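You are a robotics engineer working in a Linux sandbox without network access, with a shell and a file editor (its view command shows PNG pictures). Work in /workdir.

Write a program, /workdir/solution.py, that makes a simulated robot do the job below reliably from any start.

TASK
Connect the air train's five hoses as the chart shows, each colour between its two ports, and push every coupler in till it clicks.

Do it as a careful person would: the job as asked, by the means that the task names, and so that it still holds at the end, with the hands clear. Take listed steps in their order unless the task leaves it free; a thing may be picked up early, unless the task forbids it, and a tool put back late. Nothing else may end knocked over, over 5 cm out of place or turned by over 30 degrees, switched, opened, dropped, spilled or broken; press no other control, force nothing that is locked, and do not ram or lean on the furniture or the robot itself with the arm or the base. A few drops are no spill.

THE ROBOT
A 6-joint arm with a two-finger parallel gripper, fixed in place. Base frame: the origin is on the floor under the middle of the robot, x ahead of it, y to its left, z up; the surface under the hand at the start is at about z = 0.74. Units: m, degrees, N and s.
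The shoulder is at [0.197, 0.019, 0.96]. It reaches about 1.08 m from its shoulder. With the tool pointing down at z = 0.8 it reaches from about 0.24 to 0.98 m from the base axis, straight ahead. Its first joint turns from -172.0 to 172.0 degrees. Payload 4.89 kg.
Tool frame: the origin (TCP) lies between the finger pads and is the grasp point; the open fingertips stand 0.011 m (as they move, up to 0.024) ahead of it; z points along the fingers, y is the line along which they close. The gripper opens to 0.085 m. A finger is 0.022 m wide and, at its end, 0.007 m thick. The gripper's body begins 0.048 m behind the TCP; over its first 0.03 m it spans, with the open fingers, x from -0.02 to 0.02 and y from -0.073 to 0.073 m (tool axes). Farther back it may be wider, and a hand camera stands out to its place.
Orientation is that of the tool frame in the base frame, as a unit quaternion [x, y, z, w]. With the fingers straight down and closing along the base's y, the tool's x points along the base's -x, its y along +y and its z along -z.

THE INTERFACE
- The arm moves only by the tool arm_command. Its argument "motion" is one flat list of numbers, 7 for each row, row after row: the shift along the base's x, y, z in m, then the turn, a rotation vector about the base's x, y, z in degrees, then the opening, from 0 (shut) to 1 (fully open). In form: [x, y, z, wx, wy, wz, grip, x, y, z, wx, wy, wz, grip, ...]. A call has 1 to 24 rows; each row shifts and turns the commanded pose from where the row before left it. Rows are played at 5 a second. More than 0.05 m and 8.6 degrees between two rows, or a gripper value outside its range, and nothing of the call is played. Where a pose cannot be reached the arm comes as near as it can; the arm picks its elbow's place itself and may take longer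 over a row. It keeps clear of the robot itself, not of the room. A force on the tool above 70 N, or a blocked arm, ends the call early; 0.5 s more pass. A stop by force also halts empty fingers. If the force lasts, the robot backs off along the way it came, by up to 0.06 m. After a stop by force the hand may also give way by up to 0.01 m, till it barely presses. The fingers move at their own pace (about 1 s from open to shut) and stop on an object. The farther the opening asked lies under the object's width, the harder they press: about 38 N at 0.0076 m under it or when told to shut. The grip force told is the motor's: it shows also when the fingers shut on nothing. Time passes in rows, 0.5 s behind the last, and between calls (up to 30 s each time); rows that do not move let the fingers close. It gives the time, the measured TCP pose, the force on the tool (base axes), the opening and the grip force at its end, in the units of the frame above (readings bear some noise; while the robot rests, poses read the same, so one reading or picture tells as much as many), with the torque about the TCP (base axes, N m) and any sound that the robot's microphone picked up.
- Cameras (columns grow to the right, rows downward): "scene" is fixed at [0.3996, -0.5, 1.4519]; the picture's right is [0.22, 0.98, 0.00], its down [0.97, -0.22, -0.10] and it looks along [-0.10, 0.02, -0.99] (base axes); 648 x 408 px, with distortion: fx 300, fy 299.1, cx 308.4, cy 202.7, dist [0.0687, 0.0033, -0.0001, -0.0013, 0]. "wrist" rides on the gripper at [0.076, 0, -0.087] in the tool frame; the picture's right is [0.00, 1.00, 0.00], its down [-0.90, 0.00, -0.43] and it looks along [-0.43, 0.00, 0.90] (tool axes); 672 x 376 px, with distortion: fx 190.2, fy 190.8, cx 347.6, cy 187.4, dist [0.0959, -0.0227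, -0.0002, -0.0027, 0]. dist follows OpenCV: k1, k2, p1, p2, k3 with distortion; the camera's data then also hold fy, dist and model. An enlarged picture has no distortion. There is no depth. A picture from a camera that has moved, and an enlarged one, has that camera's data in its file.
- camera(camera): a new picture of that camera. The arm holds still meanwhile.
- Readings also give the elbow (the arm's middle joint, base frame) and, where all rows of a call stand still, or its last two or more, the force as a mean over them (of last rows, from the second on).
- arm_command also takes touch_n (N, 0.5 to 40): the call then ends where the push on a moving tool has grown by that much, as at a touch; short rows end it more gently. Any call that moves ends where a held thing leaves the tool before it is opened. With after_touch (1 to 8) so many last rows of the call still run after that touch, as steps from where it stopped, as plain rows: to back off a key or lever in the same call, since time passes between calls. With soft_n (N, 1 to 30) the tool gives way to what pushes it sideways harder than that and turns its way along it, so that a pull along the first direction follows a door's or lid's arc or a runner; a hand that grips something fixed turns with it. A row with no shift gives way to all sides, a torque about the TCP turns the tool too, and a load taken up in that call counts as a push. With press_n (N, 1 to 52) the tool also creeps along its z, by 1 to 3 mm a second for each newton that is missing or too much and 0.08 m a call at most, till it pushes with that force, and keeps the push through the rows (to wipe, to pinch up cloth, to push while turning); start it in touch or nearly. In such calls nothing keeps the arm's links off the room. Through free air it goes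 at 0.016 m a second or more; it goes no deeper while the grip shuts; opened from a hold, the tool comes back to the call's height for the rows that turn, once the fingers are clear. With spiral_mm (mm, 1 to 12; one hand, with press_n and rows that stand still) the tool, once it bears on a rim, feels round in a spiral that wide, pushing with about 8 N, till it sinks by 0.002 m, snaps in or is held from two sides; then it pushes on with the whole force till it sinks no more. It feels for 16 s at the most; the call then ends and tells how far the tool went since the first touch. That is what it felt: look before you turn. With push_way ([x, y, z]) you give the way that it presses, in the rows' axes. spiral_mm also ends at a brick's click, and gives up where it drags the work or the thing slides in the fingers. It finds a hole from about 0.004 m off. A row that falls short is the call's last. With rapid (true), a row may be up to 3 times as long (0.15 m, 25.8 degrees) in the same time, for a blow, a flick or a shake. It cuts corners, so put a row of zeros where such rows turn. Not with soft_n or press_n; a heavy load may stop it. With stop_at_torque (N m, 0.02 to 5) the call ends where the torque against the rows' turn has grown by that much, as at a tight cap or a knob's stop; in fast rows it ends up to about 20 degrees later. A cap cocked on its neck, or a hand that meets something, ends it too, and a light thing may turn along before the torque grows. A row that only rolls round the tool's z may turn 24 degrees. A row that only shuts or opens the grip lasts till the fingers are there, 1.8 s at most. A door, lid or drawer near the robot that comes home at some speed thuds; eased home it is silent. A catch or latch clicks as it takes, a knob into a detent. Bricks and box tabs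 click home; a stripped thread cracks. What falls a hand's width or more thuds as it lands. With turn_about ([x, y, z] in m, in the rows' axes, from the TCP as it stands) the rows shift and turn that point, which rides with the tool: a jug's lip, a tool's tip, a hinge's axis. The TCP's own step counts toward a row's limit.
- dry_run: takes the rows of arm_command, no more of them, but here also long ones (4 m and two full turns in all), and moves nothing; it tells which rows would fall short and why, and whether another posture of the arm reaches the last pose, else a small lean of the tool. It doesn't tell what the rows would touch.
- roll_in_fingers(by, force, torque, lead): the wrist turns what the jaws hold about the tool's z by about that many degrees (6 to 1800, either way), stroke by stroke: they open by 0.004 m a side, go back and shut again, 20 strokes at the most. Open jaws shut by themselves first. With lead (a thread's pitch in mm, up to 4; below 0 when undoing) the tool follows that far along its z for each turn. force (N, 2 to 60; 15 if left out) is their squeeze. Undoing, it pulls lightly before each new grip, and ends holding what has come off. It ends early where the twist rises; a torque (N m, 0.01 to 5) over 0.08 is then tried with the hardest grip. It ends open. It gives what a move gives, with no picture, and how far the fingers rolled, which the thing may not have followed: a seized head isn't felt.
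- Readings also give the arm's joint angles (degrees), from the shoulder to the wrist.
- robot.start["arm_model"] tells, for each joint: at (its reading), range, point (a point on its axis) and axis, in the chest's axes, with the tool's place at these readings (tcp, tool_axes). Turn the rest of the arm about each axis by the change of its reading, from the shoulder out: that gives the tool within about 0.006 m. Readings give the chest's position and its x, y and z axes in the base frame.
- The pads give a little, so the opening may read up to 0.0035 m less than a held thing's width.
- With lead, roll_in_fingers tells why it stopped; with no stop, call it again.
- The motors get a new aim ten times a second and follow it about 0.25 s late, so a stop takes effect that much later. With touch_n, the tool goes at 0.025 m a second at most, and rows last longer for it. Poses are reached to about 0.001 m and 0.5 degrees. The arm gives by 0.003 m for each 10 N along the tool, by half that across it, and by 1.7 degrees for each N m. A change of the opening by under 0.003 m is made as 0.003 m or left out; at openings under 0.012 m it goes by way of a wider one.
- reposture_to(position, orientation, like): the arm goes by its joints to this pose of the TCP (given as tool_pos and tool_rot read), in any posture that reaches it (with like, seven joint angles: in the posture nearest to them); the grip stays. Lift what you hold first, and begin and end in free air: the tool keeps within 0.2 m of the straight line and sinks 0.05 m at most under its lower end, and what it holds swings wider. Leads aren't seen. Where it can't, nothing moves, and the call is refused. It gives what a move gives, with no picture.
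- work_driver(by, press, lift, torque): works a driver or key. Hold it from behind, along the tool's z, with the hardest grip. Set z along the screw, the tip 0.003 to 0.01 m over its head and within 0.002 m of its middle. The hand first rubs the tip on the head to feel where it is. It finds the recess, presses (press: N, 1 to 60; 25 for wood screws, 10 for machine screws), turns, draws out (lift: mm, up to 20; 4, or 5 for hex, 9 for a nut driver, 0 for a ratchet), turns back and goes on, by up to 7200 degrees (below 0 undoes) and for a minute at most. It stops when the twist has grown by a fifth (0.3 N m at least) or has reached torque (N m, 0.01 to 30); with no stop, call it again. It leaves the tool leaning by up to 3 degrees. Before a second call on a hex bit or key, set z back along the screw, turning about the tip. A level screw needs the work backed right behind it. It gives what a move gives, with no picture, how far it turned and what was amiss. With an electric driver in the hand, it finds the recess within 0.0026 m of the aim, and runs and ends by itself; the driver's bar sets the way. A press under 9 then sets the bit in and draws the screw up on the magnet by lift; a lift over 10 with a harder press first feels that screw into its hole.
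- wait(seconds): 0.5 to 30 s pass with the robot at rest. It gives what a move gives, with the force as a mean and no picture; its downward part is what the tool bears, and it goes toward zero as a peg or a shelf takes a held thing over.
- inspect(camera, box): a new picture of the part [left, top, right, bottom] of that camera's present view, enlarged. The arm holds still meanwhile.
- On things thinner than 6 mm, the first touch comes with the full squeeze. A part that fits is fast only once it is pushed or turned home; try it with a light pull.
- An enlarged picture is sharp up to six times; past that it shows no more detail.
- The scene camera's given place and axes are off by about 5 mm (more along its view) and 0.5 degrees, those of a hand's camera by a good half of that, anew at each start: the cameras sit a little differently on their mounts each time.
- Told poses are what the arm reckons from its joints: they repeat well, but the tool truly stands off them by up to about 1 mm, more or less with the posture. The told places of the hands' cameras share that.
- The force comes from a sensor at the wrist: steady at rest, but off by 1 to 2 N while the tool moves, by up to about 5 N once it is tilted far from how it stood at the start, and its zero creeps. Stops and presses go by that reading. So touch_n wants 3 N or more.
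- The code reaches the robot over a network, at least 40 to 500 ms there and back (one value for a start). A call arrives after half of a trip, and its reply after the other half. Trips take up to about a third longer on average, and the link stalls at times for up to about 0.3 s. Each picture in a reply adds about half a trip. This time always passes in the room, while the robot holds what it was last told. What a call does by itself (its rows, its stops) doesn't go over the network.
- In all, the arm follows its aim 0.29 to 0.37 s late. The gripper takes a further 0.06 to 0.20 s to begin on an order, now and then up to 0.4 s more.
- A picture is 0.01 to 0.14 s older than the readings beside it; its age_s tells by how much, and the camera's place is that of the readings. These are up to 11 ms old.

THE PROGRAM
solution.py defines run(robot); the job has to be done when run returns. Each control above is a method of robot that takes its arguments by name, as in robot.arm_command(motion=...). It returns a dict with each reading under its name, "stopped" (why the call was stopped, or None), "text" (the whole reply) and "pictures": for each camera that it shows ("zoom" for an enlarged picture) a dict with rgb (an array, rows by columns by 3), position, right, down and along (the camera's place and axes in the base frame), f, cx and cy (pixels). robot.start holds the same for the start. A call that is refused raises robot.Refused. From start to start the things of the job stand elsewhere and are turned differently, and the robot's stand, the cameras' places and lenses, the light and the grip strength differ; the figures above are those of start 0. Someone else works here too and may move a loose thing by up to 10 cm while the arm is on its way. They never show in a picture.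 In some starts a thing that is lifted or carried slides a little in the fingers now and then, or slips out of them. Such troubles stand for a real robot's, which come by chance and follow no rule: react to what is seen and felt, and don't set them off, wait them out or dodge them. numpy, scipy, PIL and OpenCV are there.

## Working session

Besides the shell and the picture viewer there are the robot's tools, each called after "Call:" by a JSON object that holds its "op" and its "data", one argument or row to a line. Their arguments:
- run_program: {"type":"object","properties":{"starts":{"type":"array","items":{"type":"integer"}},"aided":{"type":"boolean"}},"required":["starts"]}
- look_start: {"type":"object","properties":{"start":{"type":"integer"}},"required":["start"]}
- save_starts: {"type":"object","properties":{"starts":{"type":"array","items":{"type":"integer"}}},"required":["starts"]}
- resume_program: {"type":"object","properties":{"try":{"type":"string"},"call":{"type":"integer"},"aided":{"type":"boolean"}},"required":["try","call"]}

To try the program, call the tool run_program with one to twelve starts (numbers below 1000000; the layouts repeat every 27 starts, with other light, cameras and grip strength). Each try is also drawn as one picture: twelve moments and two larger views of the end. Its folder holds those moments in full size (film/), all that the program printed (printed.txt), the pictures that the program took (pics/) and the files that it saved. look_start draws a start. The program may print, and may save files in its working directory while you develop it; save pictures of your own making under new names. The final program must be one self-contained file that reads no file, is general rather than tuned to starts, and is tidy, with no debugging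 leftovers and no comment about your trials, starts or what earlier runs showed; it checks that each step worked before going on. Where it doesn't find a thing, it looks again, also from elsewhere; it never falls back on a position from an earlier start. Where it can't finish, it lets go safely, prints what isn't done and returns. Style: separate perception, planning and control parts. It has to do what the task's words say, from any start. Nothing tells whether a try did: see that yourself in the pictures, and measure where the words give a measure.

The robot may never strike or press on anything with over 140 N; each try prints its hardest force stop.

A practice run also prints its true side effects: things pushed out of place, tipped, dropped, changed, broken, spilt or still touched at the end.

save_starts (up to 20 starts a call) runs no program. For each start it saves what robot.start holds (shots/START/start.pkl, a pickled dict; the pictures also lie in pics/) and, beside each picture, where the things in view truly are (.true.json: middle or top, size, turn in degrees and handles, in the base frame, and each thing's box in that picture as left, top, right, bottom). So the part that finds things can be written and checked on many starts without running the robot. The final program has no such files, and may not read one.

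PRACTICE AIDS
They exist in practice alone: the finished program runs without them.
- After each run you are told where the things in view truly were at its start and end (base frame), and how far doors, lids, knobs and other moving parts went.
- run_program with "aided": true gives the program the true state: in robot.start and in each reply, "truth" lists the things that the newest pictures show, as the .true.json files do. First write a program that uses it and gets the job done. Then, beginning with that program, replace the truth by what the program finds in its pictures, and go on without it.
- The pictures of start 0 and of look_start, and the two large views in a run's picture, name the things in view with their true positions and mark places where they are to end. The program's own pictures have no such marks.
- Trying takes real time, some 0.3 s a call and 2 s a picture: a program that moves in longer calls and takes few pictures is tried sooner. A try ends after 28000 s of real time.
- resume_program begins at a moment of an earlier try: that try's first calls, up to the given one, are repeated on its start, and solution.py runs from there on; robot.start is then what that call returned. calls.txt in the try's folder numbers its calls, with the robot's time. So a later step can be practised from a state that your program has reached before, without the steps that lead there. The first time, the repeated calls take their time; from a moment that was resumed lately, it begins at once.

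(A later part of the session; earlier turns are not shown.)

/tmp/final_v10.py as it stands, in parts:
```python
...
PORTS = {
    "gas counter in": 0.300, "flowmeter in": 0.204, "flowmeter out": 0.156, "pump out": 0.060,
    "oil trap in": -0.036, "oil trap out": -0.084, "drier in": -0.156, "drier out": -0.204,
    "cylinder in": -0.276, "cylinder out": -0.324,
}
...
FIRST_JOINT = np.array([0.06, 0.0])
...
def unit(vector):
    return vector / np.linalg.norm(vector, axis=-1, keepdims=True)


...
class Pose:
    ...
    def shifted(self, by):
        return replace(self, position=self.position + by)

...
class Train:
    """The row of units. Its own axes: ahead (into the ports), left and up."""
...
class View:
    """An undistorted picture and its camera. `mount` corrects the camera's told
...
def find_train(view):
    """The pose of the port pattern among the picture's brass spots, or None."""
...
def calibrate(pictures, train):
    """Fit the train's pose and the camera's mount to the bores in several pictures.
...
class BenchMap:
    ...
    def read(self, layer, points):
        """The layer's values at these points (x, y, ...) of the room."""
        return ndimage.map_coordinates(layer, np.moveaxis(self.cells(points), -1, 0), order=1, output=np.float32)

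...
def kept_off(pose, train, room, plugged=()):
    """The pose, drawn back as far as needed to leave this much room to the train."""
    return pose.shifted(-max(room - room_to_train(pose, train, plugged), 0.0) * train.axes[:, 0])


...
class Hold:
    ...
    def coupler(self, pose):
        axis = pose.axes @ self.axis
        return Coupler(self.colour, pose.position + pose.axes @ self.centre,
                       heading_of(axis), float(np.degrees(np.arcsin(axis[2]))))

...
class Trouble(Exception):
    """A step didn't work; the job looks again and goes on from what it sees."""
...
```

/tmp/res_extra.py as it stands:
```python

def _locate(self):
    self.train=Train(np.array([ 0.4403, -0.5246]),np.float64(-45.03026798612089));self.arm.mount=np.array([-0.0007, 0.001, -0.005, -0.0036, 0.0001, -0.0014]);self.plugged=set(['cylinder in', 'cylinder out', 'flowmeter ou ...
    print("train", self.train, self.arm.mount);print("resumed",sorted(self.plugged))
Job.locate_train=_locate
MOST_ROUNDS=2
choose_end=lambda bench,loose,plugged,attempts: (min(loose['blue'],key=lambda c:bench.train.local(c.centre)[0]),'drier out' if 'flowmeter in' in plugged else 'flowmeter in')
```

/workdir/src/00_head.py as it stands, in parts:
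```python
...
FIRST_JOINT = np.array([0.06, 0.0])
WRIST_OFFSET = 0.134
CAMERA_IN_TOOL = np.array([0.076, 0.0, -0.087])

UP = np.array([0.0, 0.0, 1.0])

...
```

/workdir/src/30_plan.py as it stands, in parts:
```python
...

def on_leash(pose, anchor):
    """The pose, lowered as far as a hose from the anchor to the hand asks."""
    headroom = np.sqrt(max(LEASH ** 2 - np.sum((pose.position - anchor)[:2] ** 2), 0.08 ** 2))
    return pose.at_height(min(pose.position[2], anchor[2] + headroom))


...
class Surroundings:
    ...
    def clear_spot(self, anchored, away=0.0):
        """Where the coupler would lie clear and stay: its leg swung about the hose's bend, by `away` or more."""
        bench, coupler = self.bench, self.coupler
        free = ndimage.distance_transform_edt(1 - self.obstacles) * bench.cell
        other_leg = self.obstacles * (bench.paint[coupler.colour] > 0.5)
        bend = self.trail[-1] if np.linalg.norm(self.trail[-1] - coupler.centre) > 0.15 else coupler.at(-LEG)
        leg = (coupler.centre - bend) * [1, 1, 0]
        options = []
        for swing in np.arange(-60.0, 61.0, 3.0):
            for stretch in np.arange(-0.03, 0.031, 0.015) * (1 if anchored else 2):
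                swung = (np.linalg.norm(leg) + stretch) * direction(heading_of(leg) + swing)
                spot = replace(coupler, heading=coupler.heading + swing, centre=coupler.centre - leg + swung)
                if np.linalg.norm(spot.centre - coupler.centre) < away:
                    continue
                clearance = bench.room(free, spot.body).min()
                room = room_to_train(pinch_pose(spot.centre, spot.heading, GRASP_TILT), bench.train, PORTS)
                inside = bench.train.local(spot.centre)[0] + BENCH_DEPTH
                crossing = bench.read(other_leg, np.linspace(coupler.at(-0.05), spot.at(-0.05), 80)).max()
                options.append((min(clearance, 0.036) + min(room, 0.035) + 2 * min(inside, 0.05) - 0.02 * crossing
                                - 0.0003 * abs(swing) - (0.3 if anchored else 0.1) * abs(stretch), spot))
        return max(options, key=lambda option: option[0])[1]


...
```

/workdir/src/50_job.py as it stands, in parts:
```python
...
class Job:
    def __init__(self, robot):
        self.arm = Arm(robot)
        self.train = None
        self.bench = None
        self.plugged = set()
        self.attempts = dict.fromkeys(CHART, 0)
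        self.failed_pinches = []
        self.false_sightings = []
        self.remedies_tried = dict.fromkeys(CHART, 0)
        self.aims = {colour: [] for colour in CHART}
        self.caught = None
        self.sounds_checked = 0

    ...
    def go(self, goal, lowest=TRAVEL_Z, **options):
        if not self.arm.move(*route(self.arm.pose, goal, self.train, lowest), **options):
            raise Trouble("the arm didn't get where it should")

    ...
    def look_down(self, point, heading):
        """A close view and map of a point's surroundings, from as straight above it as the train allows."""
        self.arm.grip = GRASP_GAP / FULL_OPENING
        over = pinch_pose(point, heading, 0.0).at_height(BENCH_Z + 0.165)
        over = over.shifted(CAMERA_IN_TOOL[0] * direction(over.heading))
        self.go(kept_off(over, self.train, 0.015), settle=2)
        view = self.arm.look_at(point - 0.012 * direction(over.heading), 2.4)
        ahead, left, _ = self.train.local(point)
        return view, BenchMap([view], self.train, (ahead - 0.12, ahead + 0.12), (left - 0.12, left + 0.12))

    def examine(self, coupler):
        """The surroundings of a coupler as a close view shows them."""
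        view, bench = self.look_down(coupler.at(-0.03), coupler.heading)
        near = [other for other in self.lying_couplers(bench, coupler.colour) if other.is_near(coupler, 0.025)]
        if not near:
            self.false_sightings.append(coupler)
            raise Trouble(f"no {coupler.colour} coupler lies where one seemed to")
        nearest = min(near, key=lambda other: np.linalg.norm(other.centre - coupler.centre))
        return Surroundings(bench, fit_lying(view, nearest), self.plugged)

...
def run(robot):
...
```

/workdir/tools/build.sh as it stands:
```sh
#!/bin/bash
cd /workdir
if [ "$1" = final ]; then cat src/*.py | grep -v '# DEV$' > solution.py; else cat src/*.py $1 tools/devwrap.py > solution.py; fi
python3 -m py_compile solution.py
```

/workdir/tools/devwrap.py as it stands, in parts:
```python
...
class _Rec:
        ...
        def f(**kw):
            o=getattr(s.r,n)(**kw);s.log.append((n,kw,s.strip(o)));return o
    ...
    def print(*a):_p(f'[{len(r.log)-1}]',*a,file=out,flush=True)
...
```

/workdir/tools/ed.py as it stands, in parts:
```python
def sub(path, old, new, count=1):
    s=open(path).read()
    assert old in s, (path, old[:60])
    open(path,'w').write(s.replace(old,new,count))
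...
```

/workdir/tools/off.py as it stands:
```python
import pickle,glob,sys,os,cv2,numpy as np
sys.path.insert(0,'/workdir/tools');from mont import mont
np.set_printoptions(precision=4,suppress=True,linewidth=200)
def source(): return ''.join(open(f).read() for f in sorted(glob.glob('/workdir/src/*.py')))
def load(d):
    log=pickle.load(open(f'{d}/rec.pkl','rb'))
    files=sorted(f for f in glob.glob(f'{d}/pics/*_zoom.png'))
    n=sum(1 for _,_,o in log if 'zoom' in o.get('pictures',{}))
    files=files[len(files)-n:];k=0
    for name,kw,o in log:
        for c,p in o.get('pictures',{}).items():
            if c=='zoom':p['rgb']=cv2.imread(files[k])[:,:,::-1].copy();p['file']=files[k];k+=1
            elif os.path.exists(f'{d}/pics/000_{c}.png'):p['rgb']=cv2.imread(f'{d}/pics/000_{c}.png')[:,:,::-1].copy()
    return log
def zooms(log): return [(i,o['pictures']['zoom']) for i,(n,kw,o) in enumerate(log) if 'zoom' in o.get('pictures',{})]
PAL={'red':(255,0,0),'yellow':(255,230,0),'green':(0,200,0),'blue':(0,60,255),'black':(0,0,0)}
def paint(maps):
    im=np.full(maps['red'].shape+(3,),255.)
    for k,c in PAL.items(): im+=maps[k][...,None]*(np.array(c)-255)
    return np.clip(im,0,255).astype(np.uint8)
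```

Call:
{"op": "run_program", "data": {
  "starts": [92924,473924,154546,720860,471915,190852,67771,671127,949053,995300,588072,603307]
}}

```text
start 92924: the program ran to its end; ended at 1450 s after 625 calls; force stops 0; side effects: none; picture: runs/043_start92924/film.png
truly, at the start (base frame, m): red hose middle [0.717, -0.37, 0.744]; red coupler middle [0.572, -0.435, 0.747], turned -63.0 degrees; red coupler middle [0.594, -0.471, 0.747], turned -56.0 degrees; blue hose middle [0.348, -0.469, 0.743]; blue coupler middle [0.471, -0.368, 0.747], turned 122.0 degrees; blue coupler middle [0.494, -0.404, 0.747], turned 122.0 degrees; green hose middle [0.865, -0.344, 0.762]; green coupler middle [0.733, -0.411, 0.747], turned 113.0 degrees; green coupler middle [0.743, -0.443, 0.747], turned -73.0 degrees; yellow hose middle [0.408, -0.636, 0.744]; yellow coupler middle [0.559, -0.586, 0.747], turned -82.0 degrees; yellow coupler middle [0.567, -0.628, 0.747], turned 102.0 degrees; black hose middle [0.616, -0.159, 0.738]; black coupler middle [0.556, -0.306, 0.748], turned -8.0 degrees; black coupler middle [0.596, -0.316, 0.747], turned -14.0 degrees
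truly, at the end (base frame, m): red hose middle [0.543, -0.481, 0.762]; red coupler middle [0.571, -0.664, 0.782], turned 45.0 degrees; red coupler middle [0.724, -0.512, 0.782], turned -134.0 degrees; blue hose middle [0.599, -0.473, 0.762]; blue coupler middle [0.825, -0.41, 0.782], turned 49.0 degrees; blue coupler middle [0.537, -0.698, 0.782], turned 47.0 degrees; green hose middle [0.35, -0.681, 0.759]; green coupler middle [0.486, -0.749, 0.782], turned -135.0 degrees; green coupler middle [0.33, -0.842, 0.748], turned 180.0 degrees; yellow hose middle [0.456, -0.581, 0.759]; yellow coupler middle [0.656, -0.58, 0.782], turned 29.0 degrees; yellow coupler middle [0.452, -0.783, 0.782], turned -172.0 degrees; black hose middle [0.674, -0.393, 0.76]; black coupler middle [0.622, -0.613, 0.782], turned 40.0 degrees; black coupler middle [0.893, -0.342, 0.782], turned -126.0 degrees
Trying again: the yellow coupler slipped out.
Trying again: the fingers came down on something.
Trying again: the fingers closed on the wrong thing.
Trying again: the fingers closed on the wrong thing.
Trying again: the arm didn't get where it should.
Trying again: the arm didn't get where it should.
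Trying again: the arm didn't get where it should.
Trying again: the arm didn't get where it should.
Trying again: the arm didn't get where it should.
Trying again: the arm didn't get where it should.
Trying again: the arm didn't get where it should.
Trying again: the arm didn't get where it should.
Trying again: the arm didn't get where it should.
Trying again: the arm didn't get where it should.
Trying again: the arm didn't get where it should.
Trying again: the arm didn't get where it should.
Trying again: the arm didn't get where it should.
Trying again: the arm didn't get where it should.
Trying again: the arm didn't get where it should.
Trying again: the arm didn't get where it should.
Trying again: the arm didn't get where it should.
Trying again: the arm didn't get where it should.
Trying again: the arm didn't get where it should.
Trying again: the arm didn't get where it should.
Trying again: the arm didn't get where it should.
Trying again: the arm didn't get where it should.
Trying again: the arm didn't get where it should.
Trying again: the arm didn't get where it should.
Trying again: the arm didn't get where it should.
Trying again: the arm didn't get where it should.
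Trying again: the arm didn't get where it should.
Trying again: the arm didn't get where it should.
Trying again: the arm didn't get where it should.
Trying again: the arm didn't get where it should.
Trying again: the arm didn't get where it should.
Trying again: the arm didn't get where it should.
Trying again: the arm didn't get where it should.
Trying again: the arm didn't get where it should.
Trying again: the arm didn't get where it should.
Trying again: the arm didn't get where it should.
Trying again: the arm didn't get where it should.
Trying again: the arm didn't get where it should.
Trying again: the arm didn't get where it should.
Not done: green to flowmeter out.

start 473924: the program ran to its end; ended at 869 s after 338 calls; force stops 0; side effects: none; picture: runs/043_start473924/film.png
truly, at the start (base frame, m): red hose middle [0.533, -0.367, 0.746]; red coupler middle [0.477, -0.519, 0.747], turned -13.0 degrees; red coupler middle [0.553, -0.527, 0.747], turned -1.0 degrees; blue hose middle [0.187, -0.622, 0.744]; blue coupler middle [0.269, -0.481, 0.747], turned -40.0 degrees; blue coupler middle [0.284, -0.505, 0.747], turned 155.0 degrees; green hose middle [0.574, -0.32, 0.748]; green coupler middle [0.457, -0.43, 0.747], turned 131.0 degrees; green coupler middle [0.515, -0.458, 0.748], turned 145.0 degrees; yellow hose middle [0.255, -0.545, 0.749]; yellow coupler middle [0.382, -0.465, 0.748], turned -15.0 degrees; yellow coupler middle [0.406, -0.49, 0.748], turned -86.0 degrees; black hose middle [0.589, -0.256, 0.747]; black coupler middle [0.427, -0.28, 0.747], turned 107.0 degrees; black coupler middle [0.449, -0.328, 0.748], turned -16.0 degrees
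truly, at the end (base frame, m): red hose middle [0.427, -0.494, 0.771]; red coupler middle [0.43, -0.664, 0.782], turned 46.0 degrees; red coupler middle [0.582, -0.512, 0.782], turned 44.0 degrees; blue hose middle [0.457, -0.473, 0.788]; blue coupler middle [0.684, -0.41, 0.782], turned 46.0 degrees; blue coupler middle [0.396, -0.698, 0.782], turned 44.0 degrees; green hose middle [0.423, -0.522, 0.763]; green coupler middle [0.65, -0.444, 0.782], turned -135.0 degrees; green coupler middle [0.345, -0.749, 0.782], turned -139.0 degrees; yellow hose middle [0.315, -0.583, 0.76]; yellow coupler middle [0.311, -0.782, 0.782], turned 44.0 degrees; yellow coupler middle [0.514, -0.58, 0.782], turned -39.0 degrees; black hose middle [0.533, -0.393, 0.762]; black coupler middle [0.481, -0.613, 0.782], turned 45.0 degrees; black coupler middle [0.751, -0.342, 0.782], turned 46.0 degrees
Trying again: the blue hose is caught.
All five hoses are connected and clicked home.

start 154546: the program ran to its end; ended at 850 s after 284 calls; force stops 0; side effects: none; picture: runs/043_start154546/film.png
truly, at the start (base frame, m): red hose middle [0.609, -0.395, 0.744]; red coupler middle [0.48, -0.488, 0.747], turned -48.0 degrees; red coupler middle [0.509, -0.519, 0.747], turned 135.0 degrees; blue hose middle [0.273, -0.655, 0.744]; blue coupler middle [0.371, -0.53, 0.747], turned -46.0 degrees; blue coupler middle [0.401, -0.56, 0.747], turned 135.0 degrees; green hose middle [0.642, -0.571, 0.744]; green coupler middle [0.507, -0.635, 0.747], turned 106.0 degrees; green coupler middle [0.518, -0.675, 0.747], turned -76.0 degrees; yellow hose middle [0.296, -0.803, 0.744]; yellow coupler middle [0.427, -0.713, 0.747], turned -65.0 degrees; yellow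 coupler middle [0.446, -0.751, 0.747], turned 118.0 degrees; black hose middle [0.581, -0.198, 0.739]; black coupler middle [0.513, -0.343, 0.748], turned -12.0 degrees; black coupler middle [0.553, -0.355, 0.747], turned -17.0 degrees
truly, at the end (base frame, m): red hose middle [0.434, -0.591, 0.762]; red coupler middle [0.465, -0.77, 0.782], turned -134.0 degrees; red coupler middle [0.617, -0.618, 0.782], turned -130.0 degrees; blue hose middle [0.495, -0.58, 0.763]; blue coupler middle [0.719, -0.516, 0.782], turned 47.0 degrees; blue coupler middle [0.431, -0.804, 0.782], turned 48.0 degrees; green hose middle [0.457, -0.629, 0.764]; green coupler middle [0.38, -0.855, 0.782], turned -128.0 degrees; green coupler middle [0.685, -0.55, 0.782], turned -85.0 degrees; yellow hose middle [0.35, -0.689, 0.758]; yellow coupler middle [0.55, -0.686, 0.782], turned 51.0 degrees; yellow coupler middle [0.346, -0.889, 0.782], turned -141.0 degrees; black hose middle [0.57, -0.495, 0.758]; black coupler middle [0.516, -0.719, 0.782], turned 17.0 degrees; black coupler middle [0.786, -0.448, 0.782], turned 44.0 degrees
All five hoses are connected and clicked home.

start 720860: the program ran to its end; ended at 1133 s after 434 calls; force stops 0; side effects: none; picture: runs/043_start720860/film.png
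truly, at the start (base frame, m): red hose middle [0.629, -0.25, 0.746]; red coupler middle [0.577, -0.401, 0.747], turned -12.0 degrees; red coupler middle [0.613, -0.407, 0.747], turned -7.0 degrees; blue hose middle [0.407, -0.418, 0.744]; blue coupler middle [0.442, -0.262, 0.747], turned -21.0 degrees; blue coupler middle [0.481, -0.277, 0.747], turned 160.0 degrees; green hose middle [0.863, -0.172, 0.745]; green coupler middle [0.757, -0.288, 0.748], turned 111.0 degrees; green coupler middle [0.768, -0.3, 0.747], turned -43.0 degrees; yellow hose middle [0.466, -0.596, 0.744]; yellow coupler middle [0.535, -0.456, 0.747], turned -53.0 degrees; yellow coupler middle [0.573, -0.475, 0.747], turned 157.0 degrees; black hose middle [0.716, -0.224, 0.745]; black coupler middle [0.558, -0.266, 0.748], turned -21.0 degrees; black coupler middle [0.591, -0.318, 0.753], turned -170.0 degrees
truly, at the end (base frame, m): red hose middle [0.513, -0.389, 0.77]; red coupler middle [0.688, -0.406, 0.782], turned -135.0 degrees; red coupler middle [0.536, -0.558, 0.782], turned 40.0 degrees; blue hose middle [0.565, -0.367, 0.764]; blue coupler middle [0.79, -0.304, 0.782], turned 49.0 degrees; blue coupler middle [0.502, -0.592, 0.782], turned -141.0 degrees; green hose middle [0.53, -0.415, 0.763]; green coupler middle [0.451, -0.643, 0.782], turned 41.0 degrees; green coupler middle [0.756, -0.338, 0.782], turned -118.0 degrees; yellow hose middle [0.424, -0.474, 0.757]; yellow coupler middle [0.62, -0.473, 0.782], turned 54.0 degrees; yellow coupler middle [0.417, -0.677, 0.782], turned -140.0 degrees; black hose middle [0.638, -0.285, 0.761]; black coupler middle [0.587, -0.507, 0.782], turned 41.0 degrees; black coupler middle [0.858, -0.236, 0.782], turned 43.0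 degrees
Trying again: the fingers came down on something.
Trying again: the black coupler didn't go into oil trap out.
Trying again: the red coupler didn't go into drier in.
Trying again: the fingers came down on something.
All five hoses are connected and clicked home.

start 471915: the program ran to its end; ended at 768 s after 278 calls; force stops 0; side effects: none; picture: runs/043_start471915/film.png
truly, at the start (base frame, m): red hose middle [0.665, -0.355, 0.744]; red coupler middle [0.594, -0.47, 0.747], turned 125.0 degrees; red coupler middle [0.617, -0.505, 0.747], turned -75.0 degrees; blue hose middle [0.312, -0.569, 0.744]; blue coupler middle [0.361, -0.417, 0.747], turned -26.0 degrees; blue coupler middle [0.399, -0.436, 0.747], turned 155.0 degrees; green hose middle [0.801, -0.233, 0.744]; green coupler middle [0.688, -0.345, 0.747], turned 143.0 degrees; green coupler middle [0.721, -0.371, 0.747], turned -38.0 degrees; yellow hose middle [0.391, -0.666, 0.744]; yellow coupler middle [0.476, -0.532, 0.747], turned -42.0 degrees; yellow coupler middle [0.508, -0.559, 0.747], turned 141.0 degrees; black hose middle [0.585, -0.259, 0.744]; black coupler middle [0.498, -0.393, 0.747], turned 155.0 degrees; black coupler middle [0.536, -0.411, 0.747], turned -26.0 degrees
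truly, at the end (base frame, m): red hose middle [0.516, -0.46, 0.76]; red coupler middle [0.688, -0.476, 0.782], turned 46.0 degrees; red coupler middle [0.536, -0.629, 0.783], turned 49.0 degrees; blue hose middle [0.565, -0.437, 0.767]; blue coupler middle [0.79, -0.375, 0.782], turned -133.0 degrees; blue coupler middle [0.502, -0.662, 0.782], turned -17.0 degrees; green hose middle [0.531, -0.486, 0.763]; green coupler middle [0.451, -0.713, 0.782], turned -87.0 degrees; green coupler middle [0.756, -0.409, 0.782], turned -129.0 degrees; yellow hose middle [0.421, -0.547, 0.758]; yellow coupler middle [0.62, -0.544, 0.782], turned 47.0 degrees; yellow coupler middle [0.417, -0.747, 0.782], turned -151.0 degrees; black hose middle [0.638, -0.358, 0.759]; black coupler middle [0.858, -0.307, 0.782], turned -133.0 degrees
Trying again: the red coupler didn't go into drier in.
All five hoses are connected and clicked home.

start 190852: the program ran to its end; ended at 764 s after 270 calls; force stops 0; side effects: none; picture: runs/043_start190852/film.png
truly, at the start (base frame, m): red hose middle [0.474, -0.335, 0.744]; red coupler middle [0.41, -0.432, 0.747], turned 106.0 degrees; red coupler middle [0.421, -0.473, 0.747], turned 112.0 degrees; blue hose middle [0.113, -0.377, 0.735]; blue coupler middle [0.252, -0.3, 0.748], turned 107.0 degrees; blue coupler middle [0.267, -0.341, 0.747], turned 109.0 degrees; green hose middle [0.657, -0.255, 0.744]; green coupler middle [0.506, -0.306, 0.747], turned 118.0 degrees; green coupler middle [0.525, -0.344, 0.747], turned -64.0 degrees; yellow hose middle [0.218, -0.614, 0.744]; yellow coupler middle [0.24, -0.457, 0.747], turned -18.0 degrees; yellow coupler middle [0.281, -0.468, 0.747], turned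 165.0 degrees; black hose middle [0.478, -0.135, 0.744]; black coupler middle [0.342, -0.218, 0.747], turned 129.0 degrees; black coupler middle [0.368, -0.25, 0.747], turned -51.0 degrees
truly, at the end (base frame, m): red hose middle [0.31, -0.45, 0.766]; red coupler middle [0.359, -0.594, 0.782], turned 45.0 degrees; red coupler middle [0.511, -0.441, 0.782], turned -143.0 degrees; blue hose middle [0.389, -0.404, 0.761]; blue coupler middle [0.613, -0.339, 0.782], turned 46.0 degrees; blue coupler middle [0.325, -0.627, 0.782], turned 47.0 degrees; green hose middle [0.351, -0.451, 0.767]; green coupler middle [0.274, -0.678, 0.782], turned -133.0 degrees; green coupler middle [0.579, -0.373, 0.782], turned -134.0 degrees; yellow hose middle [0.244, -0.511, 0.76]; yellow coupler middle [0.444, -0.509, 0.782], turned -136.0 degrees; yellow coupler middle [0.24, -0.712, 0.782], turned -141.0 degrees; black hose middle [0.46, -0.322, 0.761]; black coupler middle [0.41, -0.543, 0.782], turned -121.0 degrees; black coupler middle [0.681, -0.271, 0.782], turned -131.0 degrees
All five hoses are connected and clicked home.

start 67771: the program ran to its end; ended at 723 s after 279 calls; force stops 0; side effects: none; picture: runs/043_start67771/film.png
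truly, at the start (base frame, m): red hose middle [0.604, -0.12, 0.744]; red coupler middle [0.551, -0.27, 0.747], turned 177.0 degrees; red coupler middle [0.592, -0.279, 0.747], turned -15.0 degrees; blue hose middle [0.286, -0.584, 0.744]; blue coupler middle [0.323, -0.429, 0.747], turned -21.0 degrees; blue coupler middle [0.362, -0.444, 0.747], turned 160.0 degrees; green hose middle [0.708, -0.249, 0.744]; green coupler middle [0.634, -0.39, 0.747], turned 160.0 degrees; green coupler middle [0.673, -0.405, 0.747], turned -21.0 degrees; yellow hose middle [0.304, -0.776, 0.744]; yellow coupler middle [0.366, -0.632, 0.747], turned 159.0 degrees; yellow coupler middle [0.404, -0.65, 0.747], turned 160.0 degrees; black hose middle [0.619, -0.254, 0.748]; black coupler middle [0.467, -0.289, 0.747], turned 109.0 degrees; black coupler middle [0.48, -0.329, 0.747], turned 110.0 degrees
truly, at the end (base frame, m): red hose middle [0.433, -0.449, 0.763]; red coupler middle [0.465, -0.629, 0.782], turned -133.0 degrees; blue hose middle [0.494, -0.438, 0.765]; blue coupler middle [0.719, -0.375, 0.782], turned 51.0 degrees; blue coupler middle [0.431, -0.663, 0.782], turned -137.0 degrees; green hose middle [0.458, -0.486, 0.766]; green coupler middle [0.38, -0.714, 0.782], turned -130.0 degrees; green coupler middle [0.685, -0.409, 0.782], turned -131.0 degrees; yellow hose middle [0.351, -0.542, 0.76]; yellow coupler middle [0.55, -0.544, 0.782], turned -139.0 degrees; yellow coupler middle [0.346, -0.748, 0.782], turned -139.0 degrees; black hose middle [0.563, -0.355, 0.759]; black coupler middle [0.787, -0.307, 0.782], turned -131.0 degrees
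All five hoses are connected and clicked home.

start 671127: the program ran to its end; ended at 1042 s after 393 calls; force stops 0; side effects: none; picture: runs/043_start671127/film.png
truly, at the start (base frame, m): red hose middle [0.541, -0.257, 0.744]; red coupler middle [0.454, -0.391, 0.747], turned -30.0 degrees; red coupler middle [0.492, -0.408, 0.747], turned 155.0 degrees; blue hose middle [0.322, -0.434, 0.744]; blue coupler middle [0.33, -0.274, 0.747], turned -11.0 degrees; blue coupler middle [0.372, -0.282, 0.747], turned 170.0 degrees; green hose middle [0.674, -0.181, 0.744]; green coupler middle [0.546, -0.276, 0.748], turned 44.0 degrees; green coupler middle [0.575, -0.305, 0.747], turned -46.0 degrees; yellow hose middle [0.272, -0.587, 0.745]; yellow coupler middle [0.368, -0.462, 0.748], turned 9.0 degrees; yellow coupler middle [0.407, -0.497, 0.747], turned -53.0 degrees; black hose middle [0.532, -0.104, 0.744]; black coupler middle [0.432, -0.229, 0.747], turned 149.0 degrees; black coupler middle [0.468, -0.25, 0.747], turned -32.0 degrees
truly, at the end (base frame, m): red hose middle [0.398, -0.343, 0.762]; red coupler middle [0.43, -0.523, 0.782], turned -142.0 degrees; red coupler middle [0.582, -0.37, 0.782], turned -139.0 degrees; blue hose middle [0.459, -0.333, 0.76]; blue coupler middle [0.684, -0.268, 0.782], turned -138.0 degrees; blue coupler middle [0.396, -0.557, 0.782], turned 171.0 degrees; green hose middle [0.424, -0.38, 0.763]; green coupler middle [0.345, -0.607, 0.782], turned 40.0 degrees; green coupler middle [0.65, -0.302, 0.782], turned -135.0 degrees; yellow hose middle [0.314, -0.441, 0.757]; yellow coupler middle [0.514, -0.438, 0.782], turned -139.0 degrees; yellow coupler middle [0.311, -0.642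, 0.782], turned 46.0 degrees; black hose middle [0.532, -0.244, 0.76]; black coupler middle [0.481, -0.471, 0.782], turned -137.0 degrees; black coupler middle [0.751, -0.2, 0.782], turned 48.0 degrees
Trying again: the fingers came down on something.
Trying again: the fingers came down on something.
Trying again: the fingers came down on something.
Trying again: the fingers closed on the wrong thing.
All five hoses are connected and clicked home.

start 949053: the program ran to its end; ended at 1145 s after 391 calls; force stops 0; side effects: none; picture: runs/043_start949053/film.png
truly, at the start (base frame, m): red hose middle [0.572, -0.315, 0.744]; red coupler middle [0.451, -0.403, 0.747], turned 140.0 degrees; red coupler middle [0.47, -0.441, 0.747], turned -88.0 degrees; blue hose middle [0.176, -0.38, 0.737]; blue coupler middle [0.325, -0.326, 0.748], turned 96.0 degrees; blue coupler middle [0.334, -0.367, 0.747], turned 102.0 degrees; green hose middle [0.744, -0.268, 0.744]; green coupler middle [0.604, -0.329, 0.747], turned 110.0 degrees; green coupler middle [0.618, -0.368, 0.747], turned -72.0 degrees; yellow hose middle [0.27, -0.423, 0.745]; yellow coupler middle [0.394, -0.326, 0.747], turned 123.0 degrees; yellow coupler middle [0.416, -0.361, 0.747], turned -64.0 degrees; black hose middle [0.505, -0.112, 0.744]; black coupler middle [0.383, -0.215, 0.747], turned 138.0 degrees; black coupler middle [0.414, -0.243, 0.747], turned -43.0 degrees
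truly, at the end (base frame, m): red hose middle [0.39, -0.425, 0.761]; red coupler middle [0.43, -0.594, 0.782], turned 44.0 degrees; red coupler middle [0.582, -0.441, 0.782], turned -130.0 degrees; blue hose middle [0.463, -0.398, 0.761]; blue coupler middle [0.684, -0.339, 0.782], turned 44.0 degrees; blue coupler middle [0.396, -0.627, 0.782], turned -142.0 degrees; green hose middle [0.421, -0.452, 0.772]; green coupler middle [0.345, -0.678, 0.782], turned -131.0 degrees; green coupler middle [0.65, -0.373, 0.782], turned 51.0 degrees; yellow hose middle [0.315, -0.508, 0.759]; yellow coupler middle [0.514, -0.509, 0.782], turned 46.0 degrees; yellow coupler middle [0.311, -0.712, 0.782], turned 47.0 degrees; black hose middle [0.53, -0.322, 0.761]; black coupler middle [0.481, -0.542, 0.782], turned -129.0 degrees; black coupler middle [0.751, -0.271, 0.782], turned -130.0 degrees
Trying again: the fingers closed on the wrong thing.
Trying again: the fingers closed on the wrong thing.
Trying again: the green hose is caught.
Trying again: the green hose is caught.
All five hoses are connected and clicked home.

start 995300: the program ran to its end; ended at 943 s after 361 calls; force stops 0; side effects: none; picture: runs/043_start995300/film.png
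truly, at the start (base frame, m): red hose middle [0.569, -0.419, 0.744]; red coupler middle [0.449, -0.524, 0.747], turned -42.0 degrees; red coupler middle [0.481, -0.552, 0.747], turned 140.0 degrees; blue hose middle [0.203, -0.701, 0.745]; blue coupler middle [0.23, -0.544, 0.747], turned 165.0 degrees; blue coupler middle [0.267, -0.556, 0.747], turned 161.0 degrees; green hose middle [0.678, -0.401, 0.744]; green coupler middle [0.563, -0.512, 0.747], turned 142.0 degrees; green coupler middle [0.595, -0.538, 0.747], turned -39.0 degrees; yellow hose middle [0.274, -0.733, 0.745]; yellow coupler middle [0.404, -0.639, 0.747], turned 120.0 degrees; yellow coupler middle [0.419, -0.671, 0.747], turned 118.0 degrees; black hose middle [0.609, -0.213, 0.744]; black coupler middle [0.476, -0.3, 0.747], turned 131.0 degrees; black coupler middle [0.503, -0.332, 0.747], turned -50.0 degrees
truly, at the end (base frame, m): red hose middle [0.4, -0.555, 0.758]; red coupler middle [0.43, -0.735, 0.782], turned -132.0 degrees; red coupler middle [0.582, -0.582, 0.782], turned -124.0 degrees; blue hose middle [0.462, -0.544, 0.761]; blue coupler middle [0.684, -0.481, 0.782], turned 48.0 degrees; blue coupler middle [0.396, -0.769, 0.782], turned 159.0 degrees; green hose middle [0.422, -0.591, 0.77]; green coupler middle [0.345, -0.82, 0.782], turned 45.0 degrees; green coupler middle [0.65, -0.515, 0.782], turned -134.0 degrees; yellow hose middle [0.314, -0.653, 0.758]; yellow coupler middle [0.514, -0.65, 0.782], turned -153.0 degrees; yellow coupler middle [0.311, -0.854, 0.782], turned 47.0 degrees; black hose middle [0.53, -0.464, 0.763]; black coupler middle [0.481, -0.684, 0.782], turned -134.0 degrees; black coupler middle [0.751, -0.413, 0.782], turned -132.0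 degrees
Trying again: the green coupler didn't go into cylinder in.
Trying again: the fingers came down on something.
All five hoses are connected and clicked home.

start 588072: the program ran to its end; ended at 967 s after 338 calls; force stops 0; side effects: none; picture: runs/043_start588072/film.png
truly, at the start (base frame, m): red hose middle [0.61, -0.237, 0.746]; red coupler middle [0.492, -0.309, 0.747], turned 103.0 degrees; red coupler middle [0.498, -0.351, 0.748], turned 37.0 degrees; blue hose middle [0.232, -0.348, 0.742]; blue coupler middle [0.363, -0.256, 0.747], turned 115.0 degrees; blue coupler middle [0.382, -0.294, 0.747], turned 117.0 degrees; green hose middle [0.603, -0.278, 0.744]; green coupler middle [0.521, -0.415, 0.747], turned 158.0 degrees; green coupler middle [0.56, -0.431, 0.747], turned -24.0 degrees; yellow hose middle [0.323, -0.537, 0.744]; yellow coupler middle [0.468, -0.47, 0.747], turned -75.0 degrees; yellow coupler middle [0.48, -0.511, 0.747], turned 108.0 degrees; black hose middle [0.616, -0.002, 0.743]; black coupler middle [0.525, -0.132, 0.747], turned -28.0 degrees; black coupler middle [0.562, -0.152, 0.747], turned -27.0 degrees
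truly, at the end (base frame, m): red hose middle [0.432, -0.385, 0.776]; red coupler middle [0.465, -0.558, 0.782], turned -135.0 degrees; red coupler middle [0.617, -0.405, 0.782], turned 20.0 degrees; blue hose middle [0.495, -0.368, 0.76]; blue coupler middle [0.719, -0.304, 0.782], turned 58.0 degrees; blue coupler middle [0.431, -0.592, 0.782], turned 46.0 degrees; green hose middle [0.456, -0.415, 0.773]; green coupler middle [0.38, -0.643, 0.782], turned 44.0 degrees; green coupler middle [0.685, -0.338, 0.782], turned -132.0 degrees; yellow hose middle [0.349, -0.476, 0.761]; yellow coupler middle [0.55, -0.474, 0.782], turned -131.0 degrees; yellow coupler middle [0.346, -0.677, 0.782], turned 109.0 degrees; black hose middle [0.567, -0.286, 0.76]; black coupler middle [0.516, -0.507, 0.782], turned -124.0 degrees; black coupler middle [0.787, -0.236, 0.782], turned -109.0 degrees
Trying again: the green hose is caught.
All five hoses are connected and clicked home.

start 603307: the program ran to its end; ended at 729 s after 260 calls; force stops 0; side effects: none; picture: runs/043_start603307/film.png
truly, at the start (base frame, m): red hose middle [0.543, -0.193, 0.744]; red coupler middle [0.41, -0.279, 0.747], turned -51.0 degrees; red coupler middle [0.437, -0.311, 0.747], turned 132.0 degrees; blue hose middle [0.139, -0.579, 0.744]; blue coupler middle [0.156, -0.421, 0.747], turned -14.0 degrees; blue coupler middle [0.197, -0.431, 0.747], turned 167.0 degrees; green hose middle [0.634, -0.263, 0.744]; green coupler middle [0.496, -0.344, 0.747], turned 128.0 degrees; green coupler middle [0.522, -0.377, 0.747], turned -52.0 degrees; yellow hose middle [0.235, -0.697, 0.765]; yellow coupler middle [0.285, -0.563, 0.747], turned 174.0 degrees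; yellow coupler middle [0.326, -0.569, 0.747], turned 173.0 degrees; black hose middle [0.399, -0.231, 0.744]; black coupler middle [0.259, -0.295, 0.747], turned 113.0 degrees; black coupler middle [0.275, -0.334, 0.747], turned -69.0 degrees
truly, at the end (base frame, m): red hose middle [0.295, -0.447, 0.759]; red coupler middle [0.324, -0.629, 0.782], turned 42.0 degrees; red coupler middle [0.476, -0.476, 0.782], turned -127.0 degrees; blue hose middle [0.353, -0.437, 0.767]; blue coupler middle [0.578, -0.375, 0.782], turned -151.0 degrees; blue coupler middle [0.29, -0.663, 0.782], turned -135.0 degrees; green hose middle [0.317, -0.487, 0.764]; green coupler middle [0.239, -0.714, 0.782], turned 39.0 degrees; green coupler middle [0.544, -0.408, 0.782], turned -133.0 degrees; yellow hose middle [0.216, -0.537, 0.767]; yellow coupler middle [0.408, -0.544, 0.782], turned -142.0 degrees; yellow coupler middle [0.205, -0.748, 0.782], turned -140.0 degrees; black hose middle [0.422, -0.36, 0.765]; black coupler middle [0.375, -0.578, 0.782], turned -142.0 degrees; black coupler middle [0.646, -0.307, 0.782], turned -135.0 degrees
All five hoses are connected and clicked home.
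```

View /workdir/runs/043_start92924/film.png

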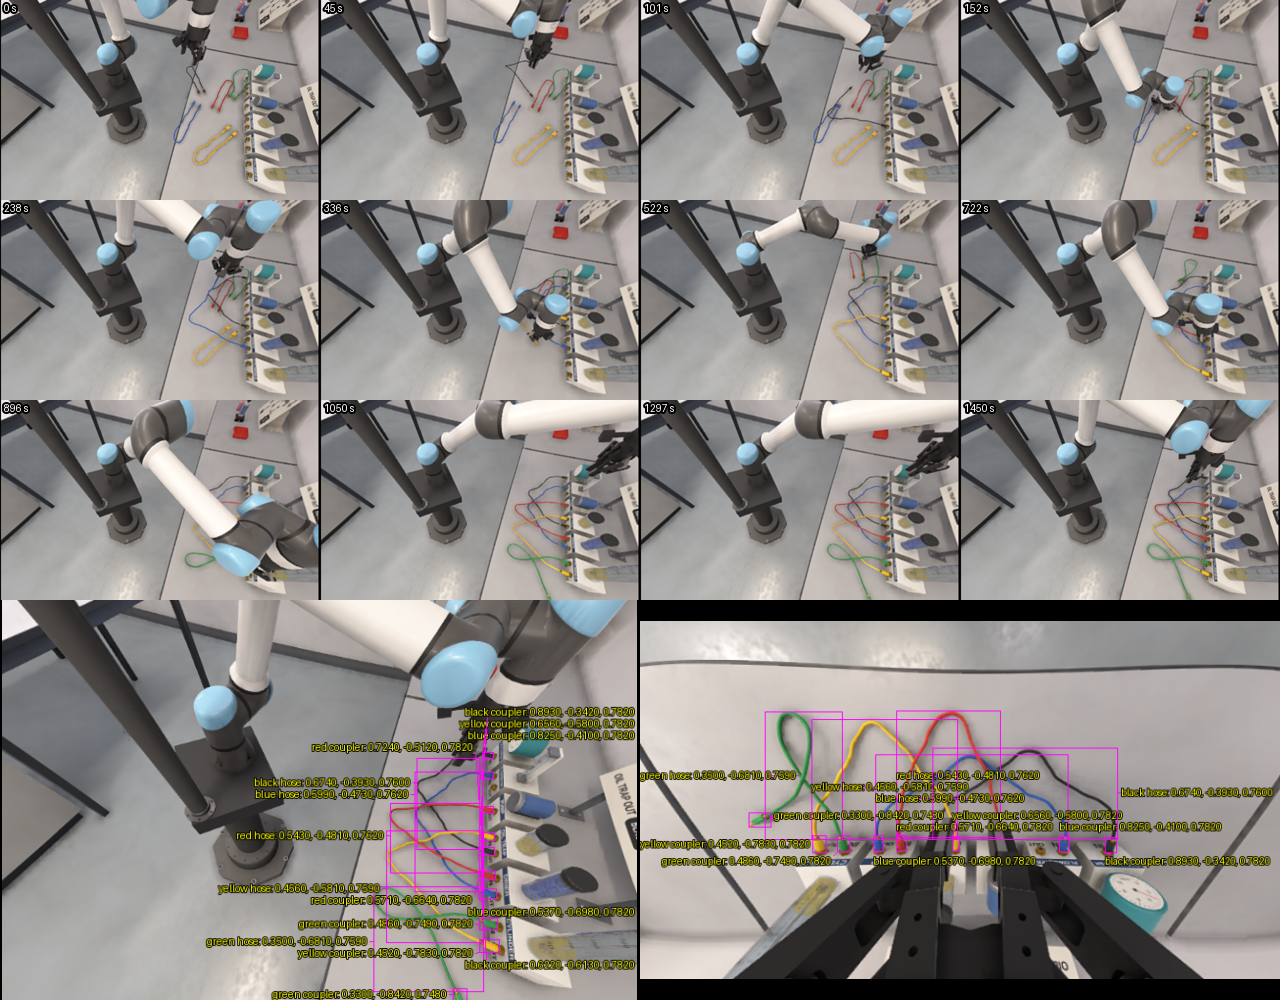

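```bash
cd /workdir; cat tools/res.py; python3 - <<'E'
d='/workdir/runs/043_start92924'
calls=[l.split() for l in open(d+'/calls.txt')]
t0=0;s=''
for c in calls[:330]:
    t=float(c[1])
    if c[3]=='inspect': s+=f' [{c[0]}]'
    elif c[3]=='dry_run': s+=' d'
    else: s+=f' {t-t0:.0f}'
    t0=t
print(s)
E
```

```text
# usage: res.py run call [rounds] [extra.py] : dev build that resumes with that run's train and the ports truly plugged at that call
import sys,re,pickle,subprocess,os;sys.path.insert(0,'/workdir/tools')
from off import *
exec(source())
d='runs/'+sys.argv[1];call=int(sys.argv[2])
t=open(f'{d}/log.txt').read()
m=re.search(r'middle=array\(\[(.*?)\]\), heading=np.float64\((.*?)\)\) \[(.*?)\]',t)
pl=set();cur=None
for line in t.splitlines():
    mm=re.match(r'\[(\d+)\] (.*)',line)
    if not mm or int(mm[1])>call: continue
    e=re.match(r'end \w+ ([a-z ]+?) \[',mm[2])
    if e: cur=e[1]
    if mm[2].startswith('resumed'): pl=set(eval(mm[2][8:]))
    if "push ['snap']" in mm[2]: pl.add(cur)
x=f'''
def _locate(self):
    self.train=Train(np.array([{m[1]}]),np.float64({m[2]}));self.arm.mount=np.array({[float(v) for v in m[3].split()]});self.plugged=set({sorted(pl)})
    print("train", self.train, self.arm.mount);print("resumed",sorted(self.plugged))
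Job.locate_train=_locate
MOST_ROUNDS={sys.argv[3] if len(sys.argv)>3 else 24}
'''
if len(sys.argv)>4: x+=open(sys.argv[4]).read()
open('/tmp/res_extra.py','w').write(x);subprocess.run(['tools/build.sh','/tmp/res_extra.py']);print(sorted(pl))
 2 [2] 4 [4] 3 [6] 3 [8] 3 [10] 3 [12] 3 [14] [15] 7 [17] 3 2 1 d 10 3 3 10 6 6 4 [29] 2 12 1 1 3 [35] [36] 6 [38] 3 2 1 5 4 [44] 2 6 1 1 4 [50] [51] 7 [53] 3 2 3 1 2 1 2 3 1 2 1 2 1 d 10 3 3 10 5 6 4 [75] 2 6 1 1 3 [81] [82] 7 [84] 3 2 1 10 2 6 [91] 2 5 1 1 3 [97] [98] 5 [100] 3 2 1 d 10 3 3 10 6 6 4 [112] 2 7 1 1 3 [118] [119] 6 [121] 3 2 2 4 1 1 3 [129] [130] 5 [132] 3 2 1 10 3 5 [139] 2 12 1 1 4 [145] [146] 6 [148] 4 [150] 6 1 2 2 2 1 1 2 1 4 [161] [162] 6 [164] 4 [166] 6 1 2 3 1 2 1 2 1 9 1 1 1 1 5 [182] [183] 7 [185] 6 2 3 1 3 [191] [192] 7 [194] 4 [196] 2 2 1 8 1 1 1 1 5 [206] [207] 7 [209] 5 2 4 1 1 4 [216] [217] 7 [219] 3 1 3 1 2 1 1 3 1 2 1 1 4 1 2 1 1 4 1 2 1 1 3 1 2 1 1 5 [248] [249] 5 [251] 3 2 1 d 10 3 4 10 10 7 6 4 [264] 2 6 1 1 3 [270] [271] 5 [273] 3 2 1 10 2 6 1 [281] 2 5 1 1 3 [287] [288] 6 [290] 3 2 1 6 1 2 1 1 5 [300] [301] 6 [303] 3 2 3 1 2 1 2 3 1 2 1 2 1 d 10 3 5 10 10 2 6 4 [326] 2 6 1 1
```

```bash
cd /workdir; python3 - <<'E'
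import glob,json,cv2,numpy as np
d='/workdir/runs/043_start92924'
calls=[l.split() for l in open(d+'/calls.txt')]
insp=[int(c[0]) for c in calls if c[3]=='inspect']
fs=dict(zip(insp,sorted(glob.glob(d+'/pics/*zoom*.png'))))
t0=float(calls[324][1]);s=''
for c in calls[325:385]:
    t=float(c[1])
    if c[3]=='inspect': s+=f' [{c[0]} t{t:.0f} {np.round(json.load(open(fs[int(c[0])][:-3]+"json"))["position"],2)}]'
    elif c[3]=='dry_run': s+=' d'
    else: s+=f' {t-t0:.1f}'
    t0=t
print(s)
ks=[k for k in insp if k>=326][:12]
ims=[]
for k in ks:
    im=cv2.resize(cv2.imread(fs[k]),(300,168));cv2.putText(im,str(k),(2,14),0,0.5,(0,255,255),1);ims.append(im)
cv2.imwrite('/workdir/view/seq92924.png',np.vstack([np.hstack(ims[i:i+4]) for i in range(0,12,4)]))
E
```

```text
 [326 t840 [ 0.38 -0.64  0.87]] 2.0 5.5 1.2 1.1 3.5 [332 t854 [ 0.58 -0.46  1.2 ]] [333 t854 [ 0.58 -0.46  1.2 ]] 4.8 [335 t858 [ 0.34 -0.7   0.99]] 3.2 2.2 1.3 1.4 0.9 1.4 3.7 [343 t872 [ 0.58 -0.46  1.2 ]] [344 t872 [ 0.58 -0.46  1.2 ]] 4.6 [346 t877 [ 0.34 -0.7   0.99]] 3.1 1.9 1.6 1.5 0.9 1.3 3.8 [354 t891 [ 0.59 -0.46  1.2 ]] [355 t891 [ 0.59 -0.46  1.2 ]] 4.4 [357 t896 [ 0.34 -0.7   0.99]] 2.6 2.3 1.3 2.7 d 10.3 1.6 1.3 10.3 8.1 5.7 3.5 [370 t946 [ 0.38 -0.64  0.87]] 1.9 6.2 1.6 1.1 3.5 [376 t960 [ 0.58 -0.46  1.2 ]] [377 t960 [ 0.58 -0.46  1.2 ]] 5.1 [379 t966 [ 0.36 -0.76  0.99]] 2.9 2.0 1.3 2.5 8.3 1.1
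```

View /workdir/view/seq92924.png

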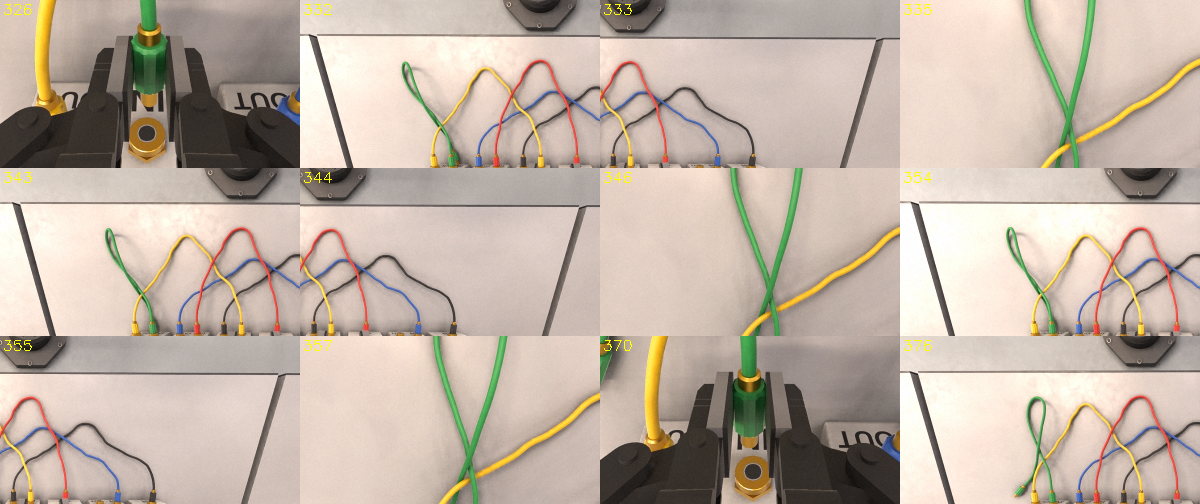

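```bash
cd /workdir; python3 - <<'E'
import glob,json,cv2,numpy as np
d='/workdir/runs/043_start92924'
calls=[l.split() for l in open(d+'/calls.txt')]
insp=[int(c[0]) for c in calls if c[3]=='inspect']
fs=dict(zip(insp,sorted(glob.glob(d+'/pics/*zoom*.png'))))
print(len(insp),len(glob.glob(d+'/pics/*zoom*.png')))
t0=float(calls[377][1]);s=''
for c in calls[378:420]+calls[-14:]:
    t=float(c[1])
    if c[3]=='inspect': s+=f' [{c[0]} t{t:.0f} {np.round(json.load(open(fs[int(c[0])][:-3]+"json"))["position"],2) if int(c[0]) in fs else ""}]'
    elif c[3]=='dry_run': s+=' d'
    else: s+=f' {c[0]}:{t-t0:.1f}'
    t0=t
print(s)
E
```

```text
160 160
 [379 t966 [ 0.36 -0.76  0.99]] 380:2.9 381:2.0 382:1.3 383:2.5 384:8.3 385:1.1 386:1.8 387:1.3 388:1.3 389:4.1 [390 t992 [ 0.58 -0.46  1.2 ]] [391 t992 [ 0.58 -0.46  1.2 ]] 392:5.0 393:1.1 394:0.9 395:4.6 [396 t1004 [ 0.58 -0.46  1.2 ]] [397 t1004 [ 0.58 -0.46  1.2 ]] 398:5.0 399:1.1 400:0.9 401:4.5 [402 t1016 [ 0.58 -0.46  1.2 ]] [403 t1016 [ 0.58 -0.46  1.2 ]] 404:4.9 405:1.1 406:1.0 407:4.5 [408 t1027 [ 0.58 -0.46  1.2 ]] [409 t1027 [ 0.58 -0.46  1.2 ]] 410:4.9 411:1.1 412:0.9 413:4.6 [414 t1039 [ 0.58 -0.46  1.2 ]] [415 t1039 [ 0.58 -0.46  1.2 ]] 416:4.9 417:1.1 418:0.9 419:4.6 [420 t1050 [ 0.59 -0.46  1.2 ]] [612 t1425 [ 0.58 -0.46  1.2 ]] [613 t1425 [ 0.58 -0.46  1.2 ]] 614:4.9 615:1.2 616:0.9 617:4.6 [618 t1437 [ 0.58 -0.46  1.2 ]] [619 t1437 [ 0.58 -0.46  1.2 ]] 620:5.1 621:1.2 622:0.9 623:0.9 624:0.9 625:4.2
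```

```bash
cd /workdir; python3 - <<'E'
exec(open('tools/ed.py').read())
sub(H,"WRIST_OFFSET = 0.134\n","WRIST_OFFSET = 0.134\n# How far from the first joint the hand works freely with its fingers down.\nEASY_REACH = 0.85\n")
sub(P,'''def on_leash(pose, anchor):''','''def eased(pose):
    """The pose, and others that lie more and more towards the middle of the arm's range."""
    spoke = np.append(pose.position[:2] - FIRST_JOINT, 0.0)
    way = unit(spoke) * np.sign(0.65 * EASY_REACH - np.linalg.norm(spoke))
    return [pose.shifted(by * way) for by in (0.0, 0.03, 0.06, 0.09)]


def on_leash(pose, anchor):''')
sub(P,'''                options.append((min(clearance, 0.036) + min(room, 0.035) + 2 * min(inside, 0.05) - 0.02 * crossing
                                - 0.0003 * abs(swing) - (0.3 if anchored else 0.1) * abs(stretch), spot))''','''                too_far = max(np.linalg.norm(spot.centre[:2] - FIRST_JOINT) - EASY_REACH, 0.0)
                options.append((min(clearance, 0.036) + min(room, 0.035) + 2 * min(inside, 0.05) - 0.02 * crossing
                                - too_far - 0.0003 * abs(swing) - (0.3 if anchored else 0.1) * abs(stretch), spot))''')
sub(J,'''        self.go(kept_off(over, self.train, 0.015), settle=2)
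''','''        poses = [kept_off(pose, self.train, 0.015) for pose in eased(over)]
        self.go(next(filter(self.arm.reaches, poses), poses[0]), settle=2)
        print("   eased", round(np.linalg.norm(self.arm.pose.position - poses[0].position), 2)) if np.linalg.norm(self.arm.pose.position - poses[0].position) > 0.01 else None  # DEV
''')
sub(J,'''        """The surroundings of a coupler as a close view shows them."""
''','''        """The surroundings of a coupler as a close view shows them. Surveys pass over one that can't be confirmed."""
        self.false_sightings.append(coupler)
''')
sub(J,'''            self.false_sightings.append(coupler)
            raise Trouble(f"no {coupler.colour} coupler lies where one seemed to")
''','''            raise Trouble(f"no {coupler.colour} coupler lies where one seemed to")
        self.false_sightings.pop()
''')
s=open(J).read().replace('false_sightings','unconfirmed');open(J,'w').write(s)
E
cat > tools/res2.py <<'E'
# usage: res2.py run "free ports" [rounds] [extra.py] : dev build resuming a final-build run
import sys,glob,json,subprocess
exec(open('/tmp/final_v10.py').read())
d=sys.argv[1]
def pic(f):
    p=json.load(open(f[:-3]+'json'));p={k:np.array(v) if isinstance(v,list) else v for k,v in p.items()};p['rgb']=cv2.imread(f)[:,:,::-1].copy();return p
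fs=sorted(glob.glob(d+'/pics/*zoom*.png'))
train,mount=calibrate([pic(f) for f in fs[1:6]],find_train(View(pic(fs[0]))))
pl=sorted(set(PORTS)-set(sys.argv[2].split(',')))
x=f'''
def _locate(self):
    self.train=Train(np.array({train.middle.tolist()}),np.float64({float(train.heading)}));self.arm.mount=np.array({mount.tolist()});self.plugged=set({pl})
    print("train", self.train, self.arm.mount);print("resumed",sorted(self.plugged))
Job.locate_train=_locate
MOST_ROUNDS={sys.argv[3] if len(sys.argv)>3 else 12}
'''
if len(sys.argv)>4: x+=open(sys.argv[4]).read()
open('/tmp/res_extra.py','w').write(x);subprocess.run(['tools/build.sh','/tmp/res_extra.py'])
E
python3 tools/res2.py runs/043_start92924 "flowmeter out" 12; grep -n unconfirmed src/50_job.py
```

```text
29:        self.unconfirmed = []
80:                     and not any(coupler.is_near(other, 0.015) for other in self.unconfirmed)]
110:        self.unconfirmed.append(coupler)
115:        self.unconfirmed.pop()
517:                    self.unconfirmed.clear()
```

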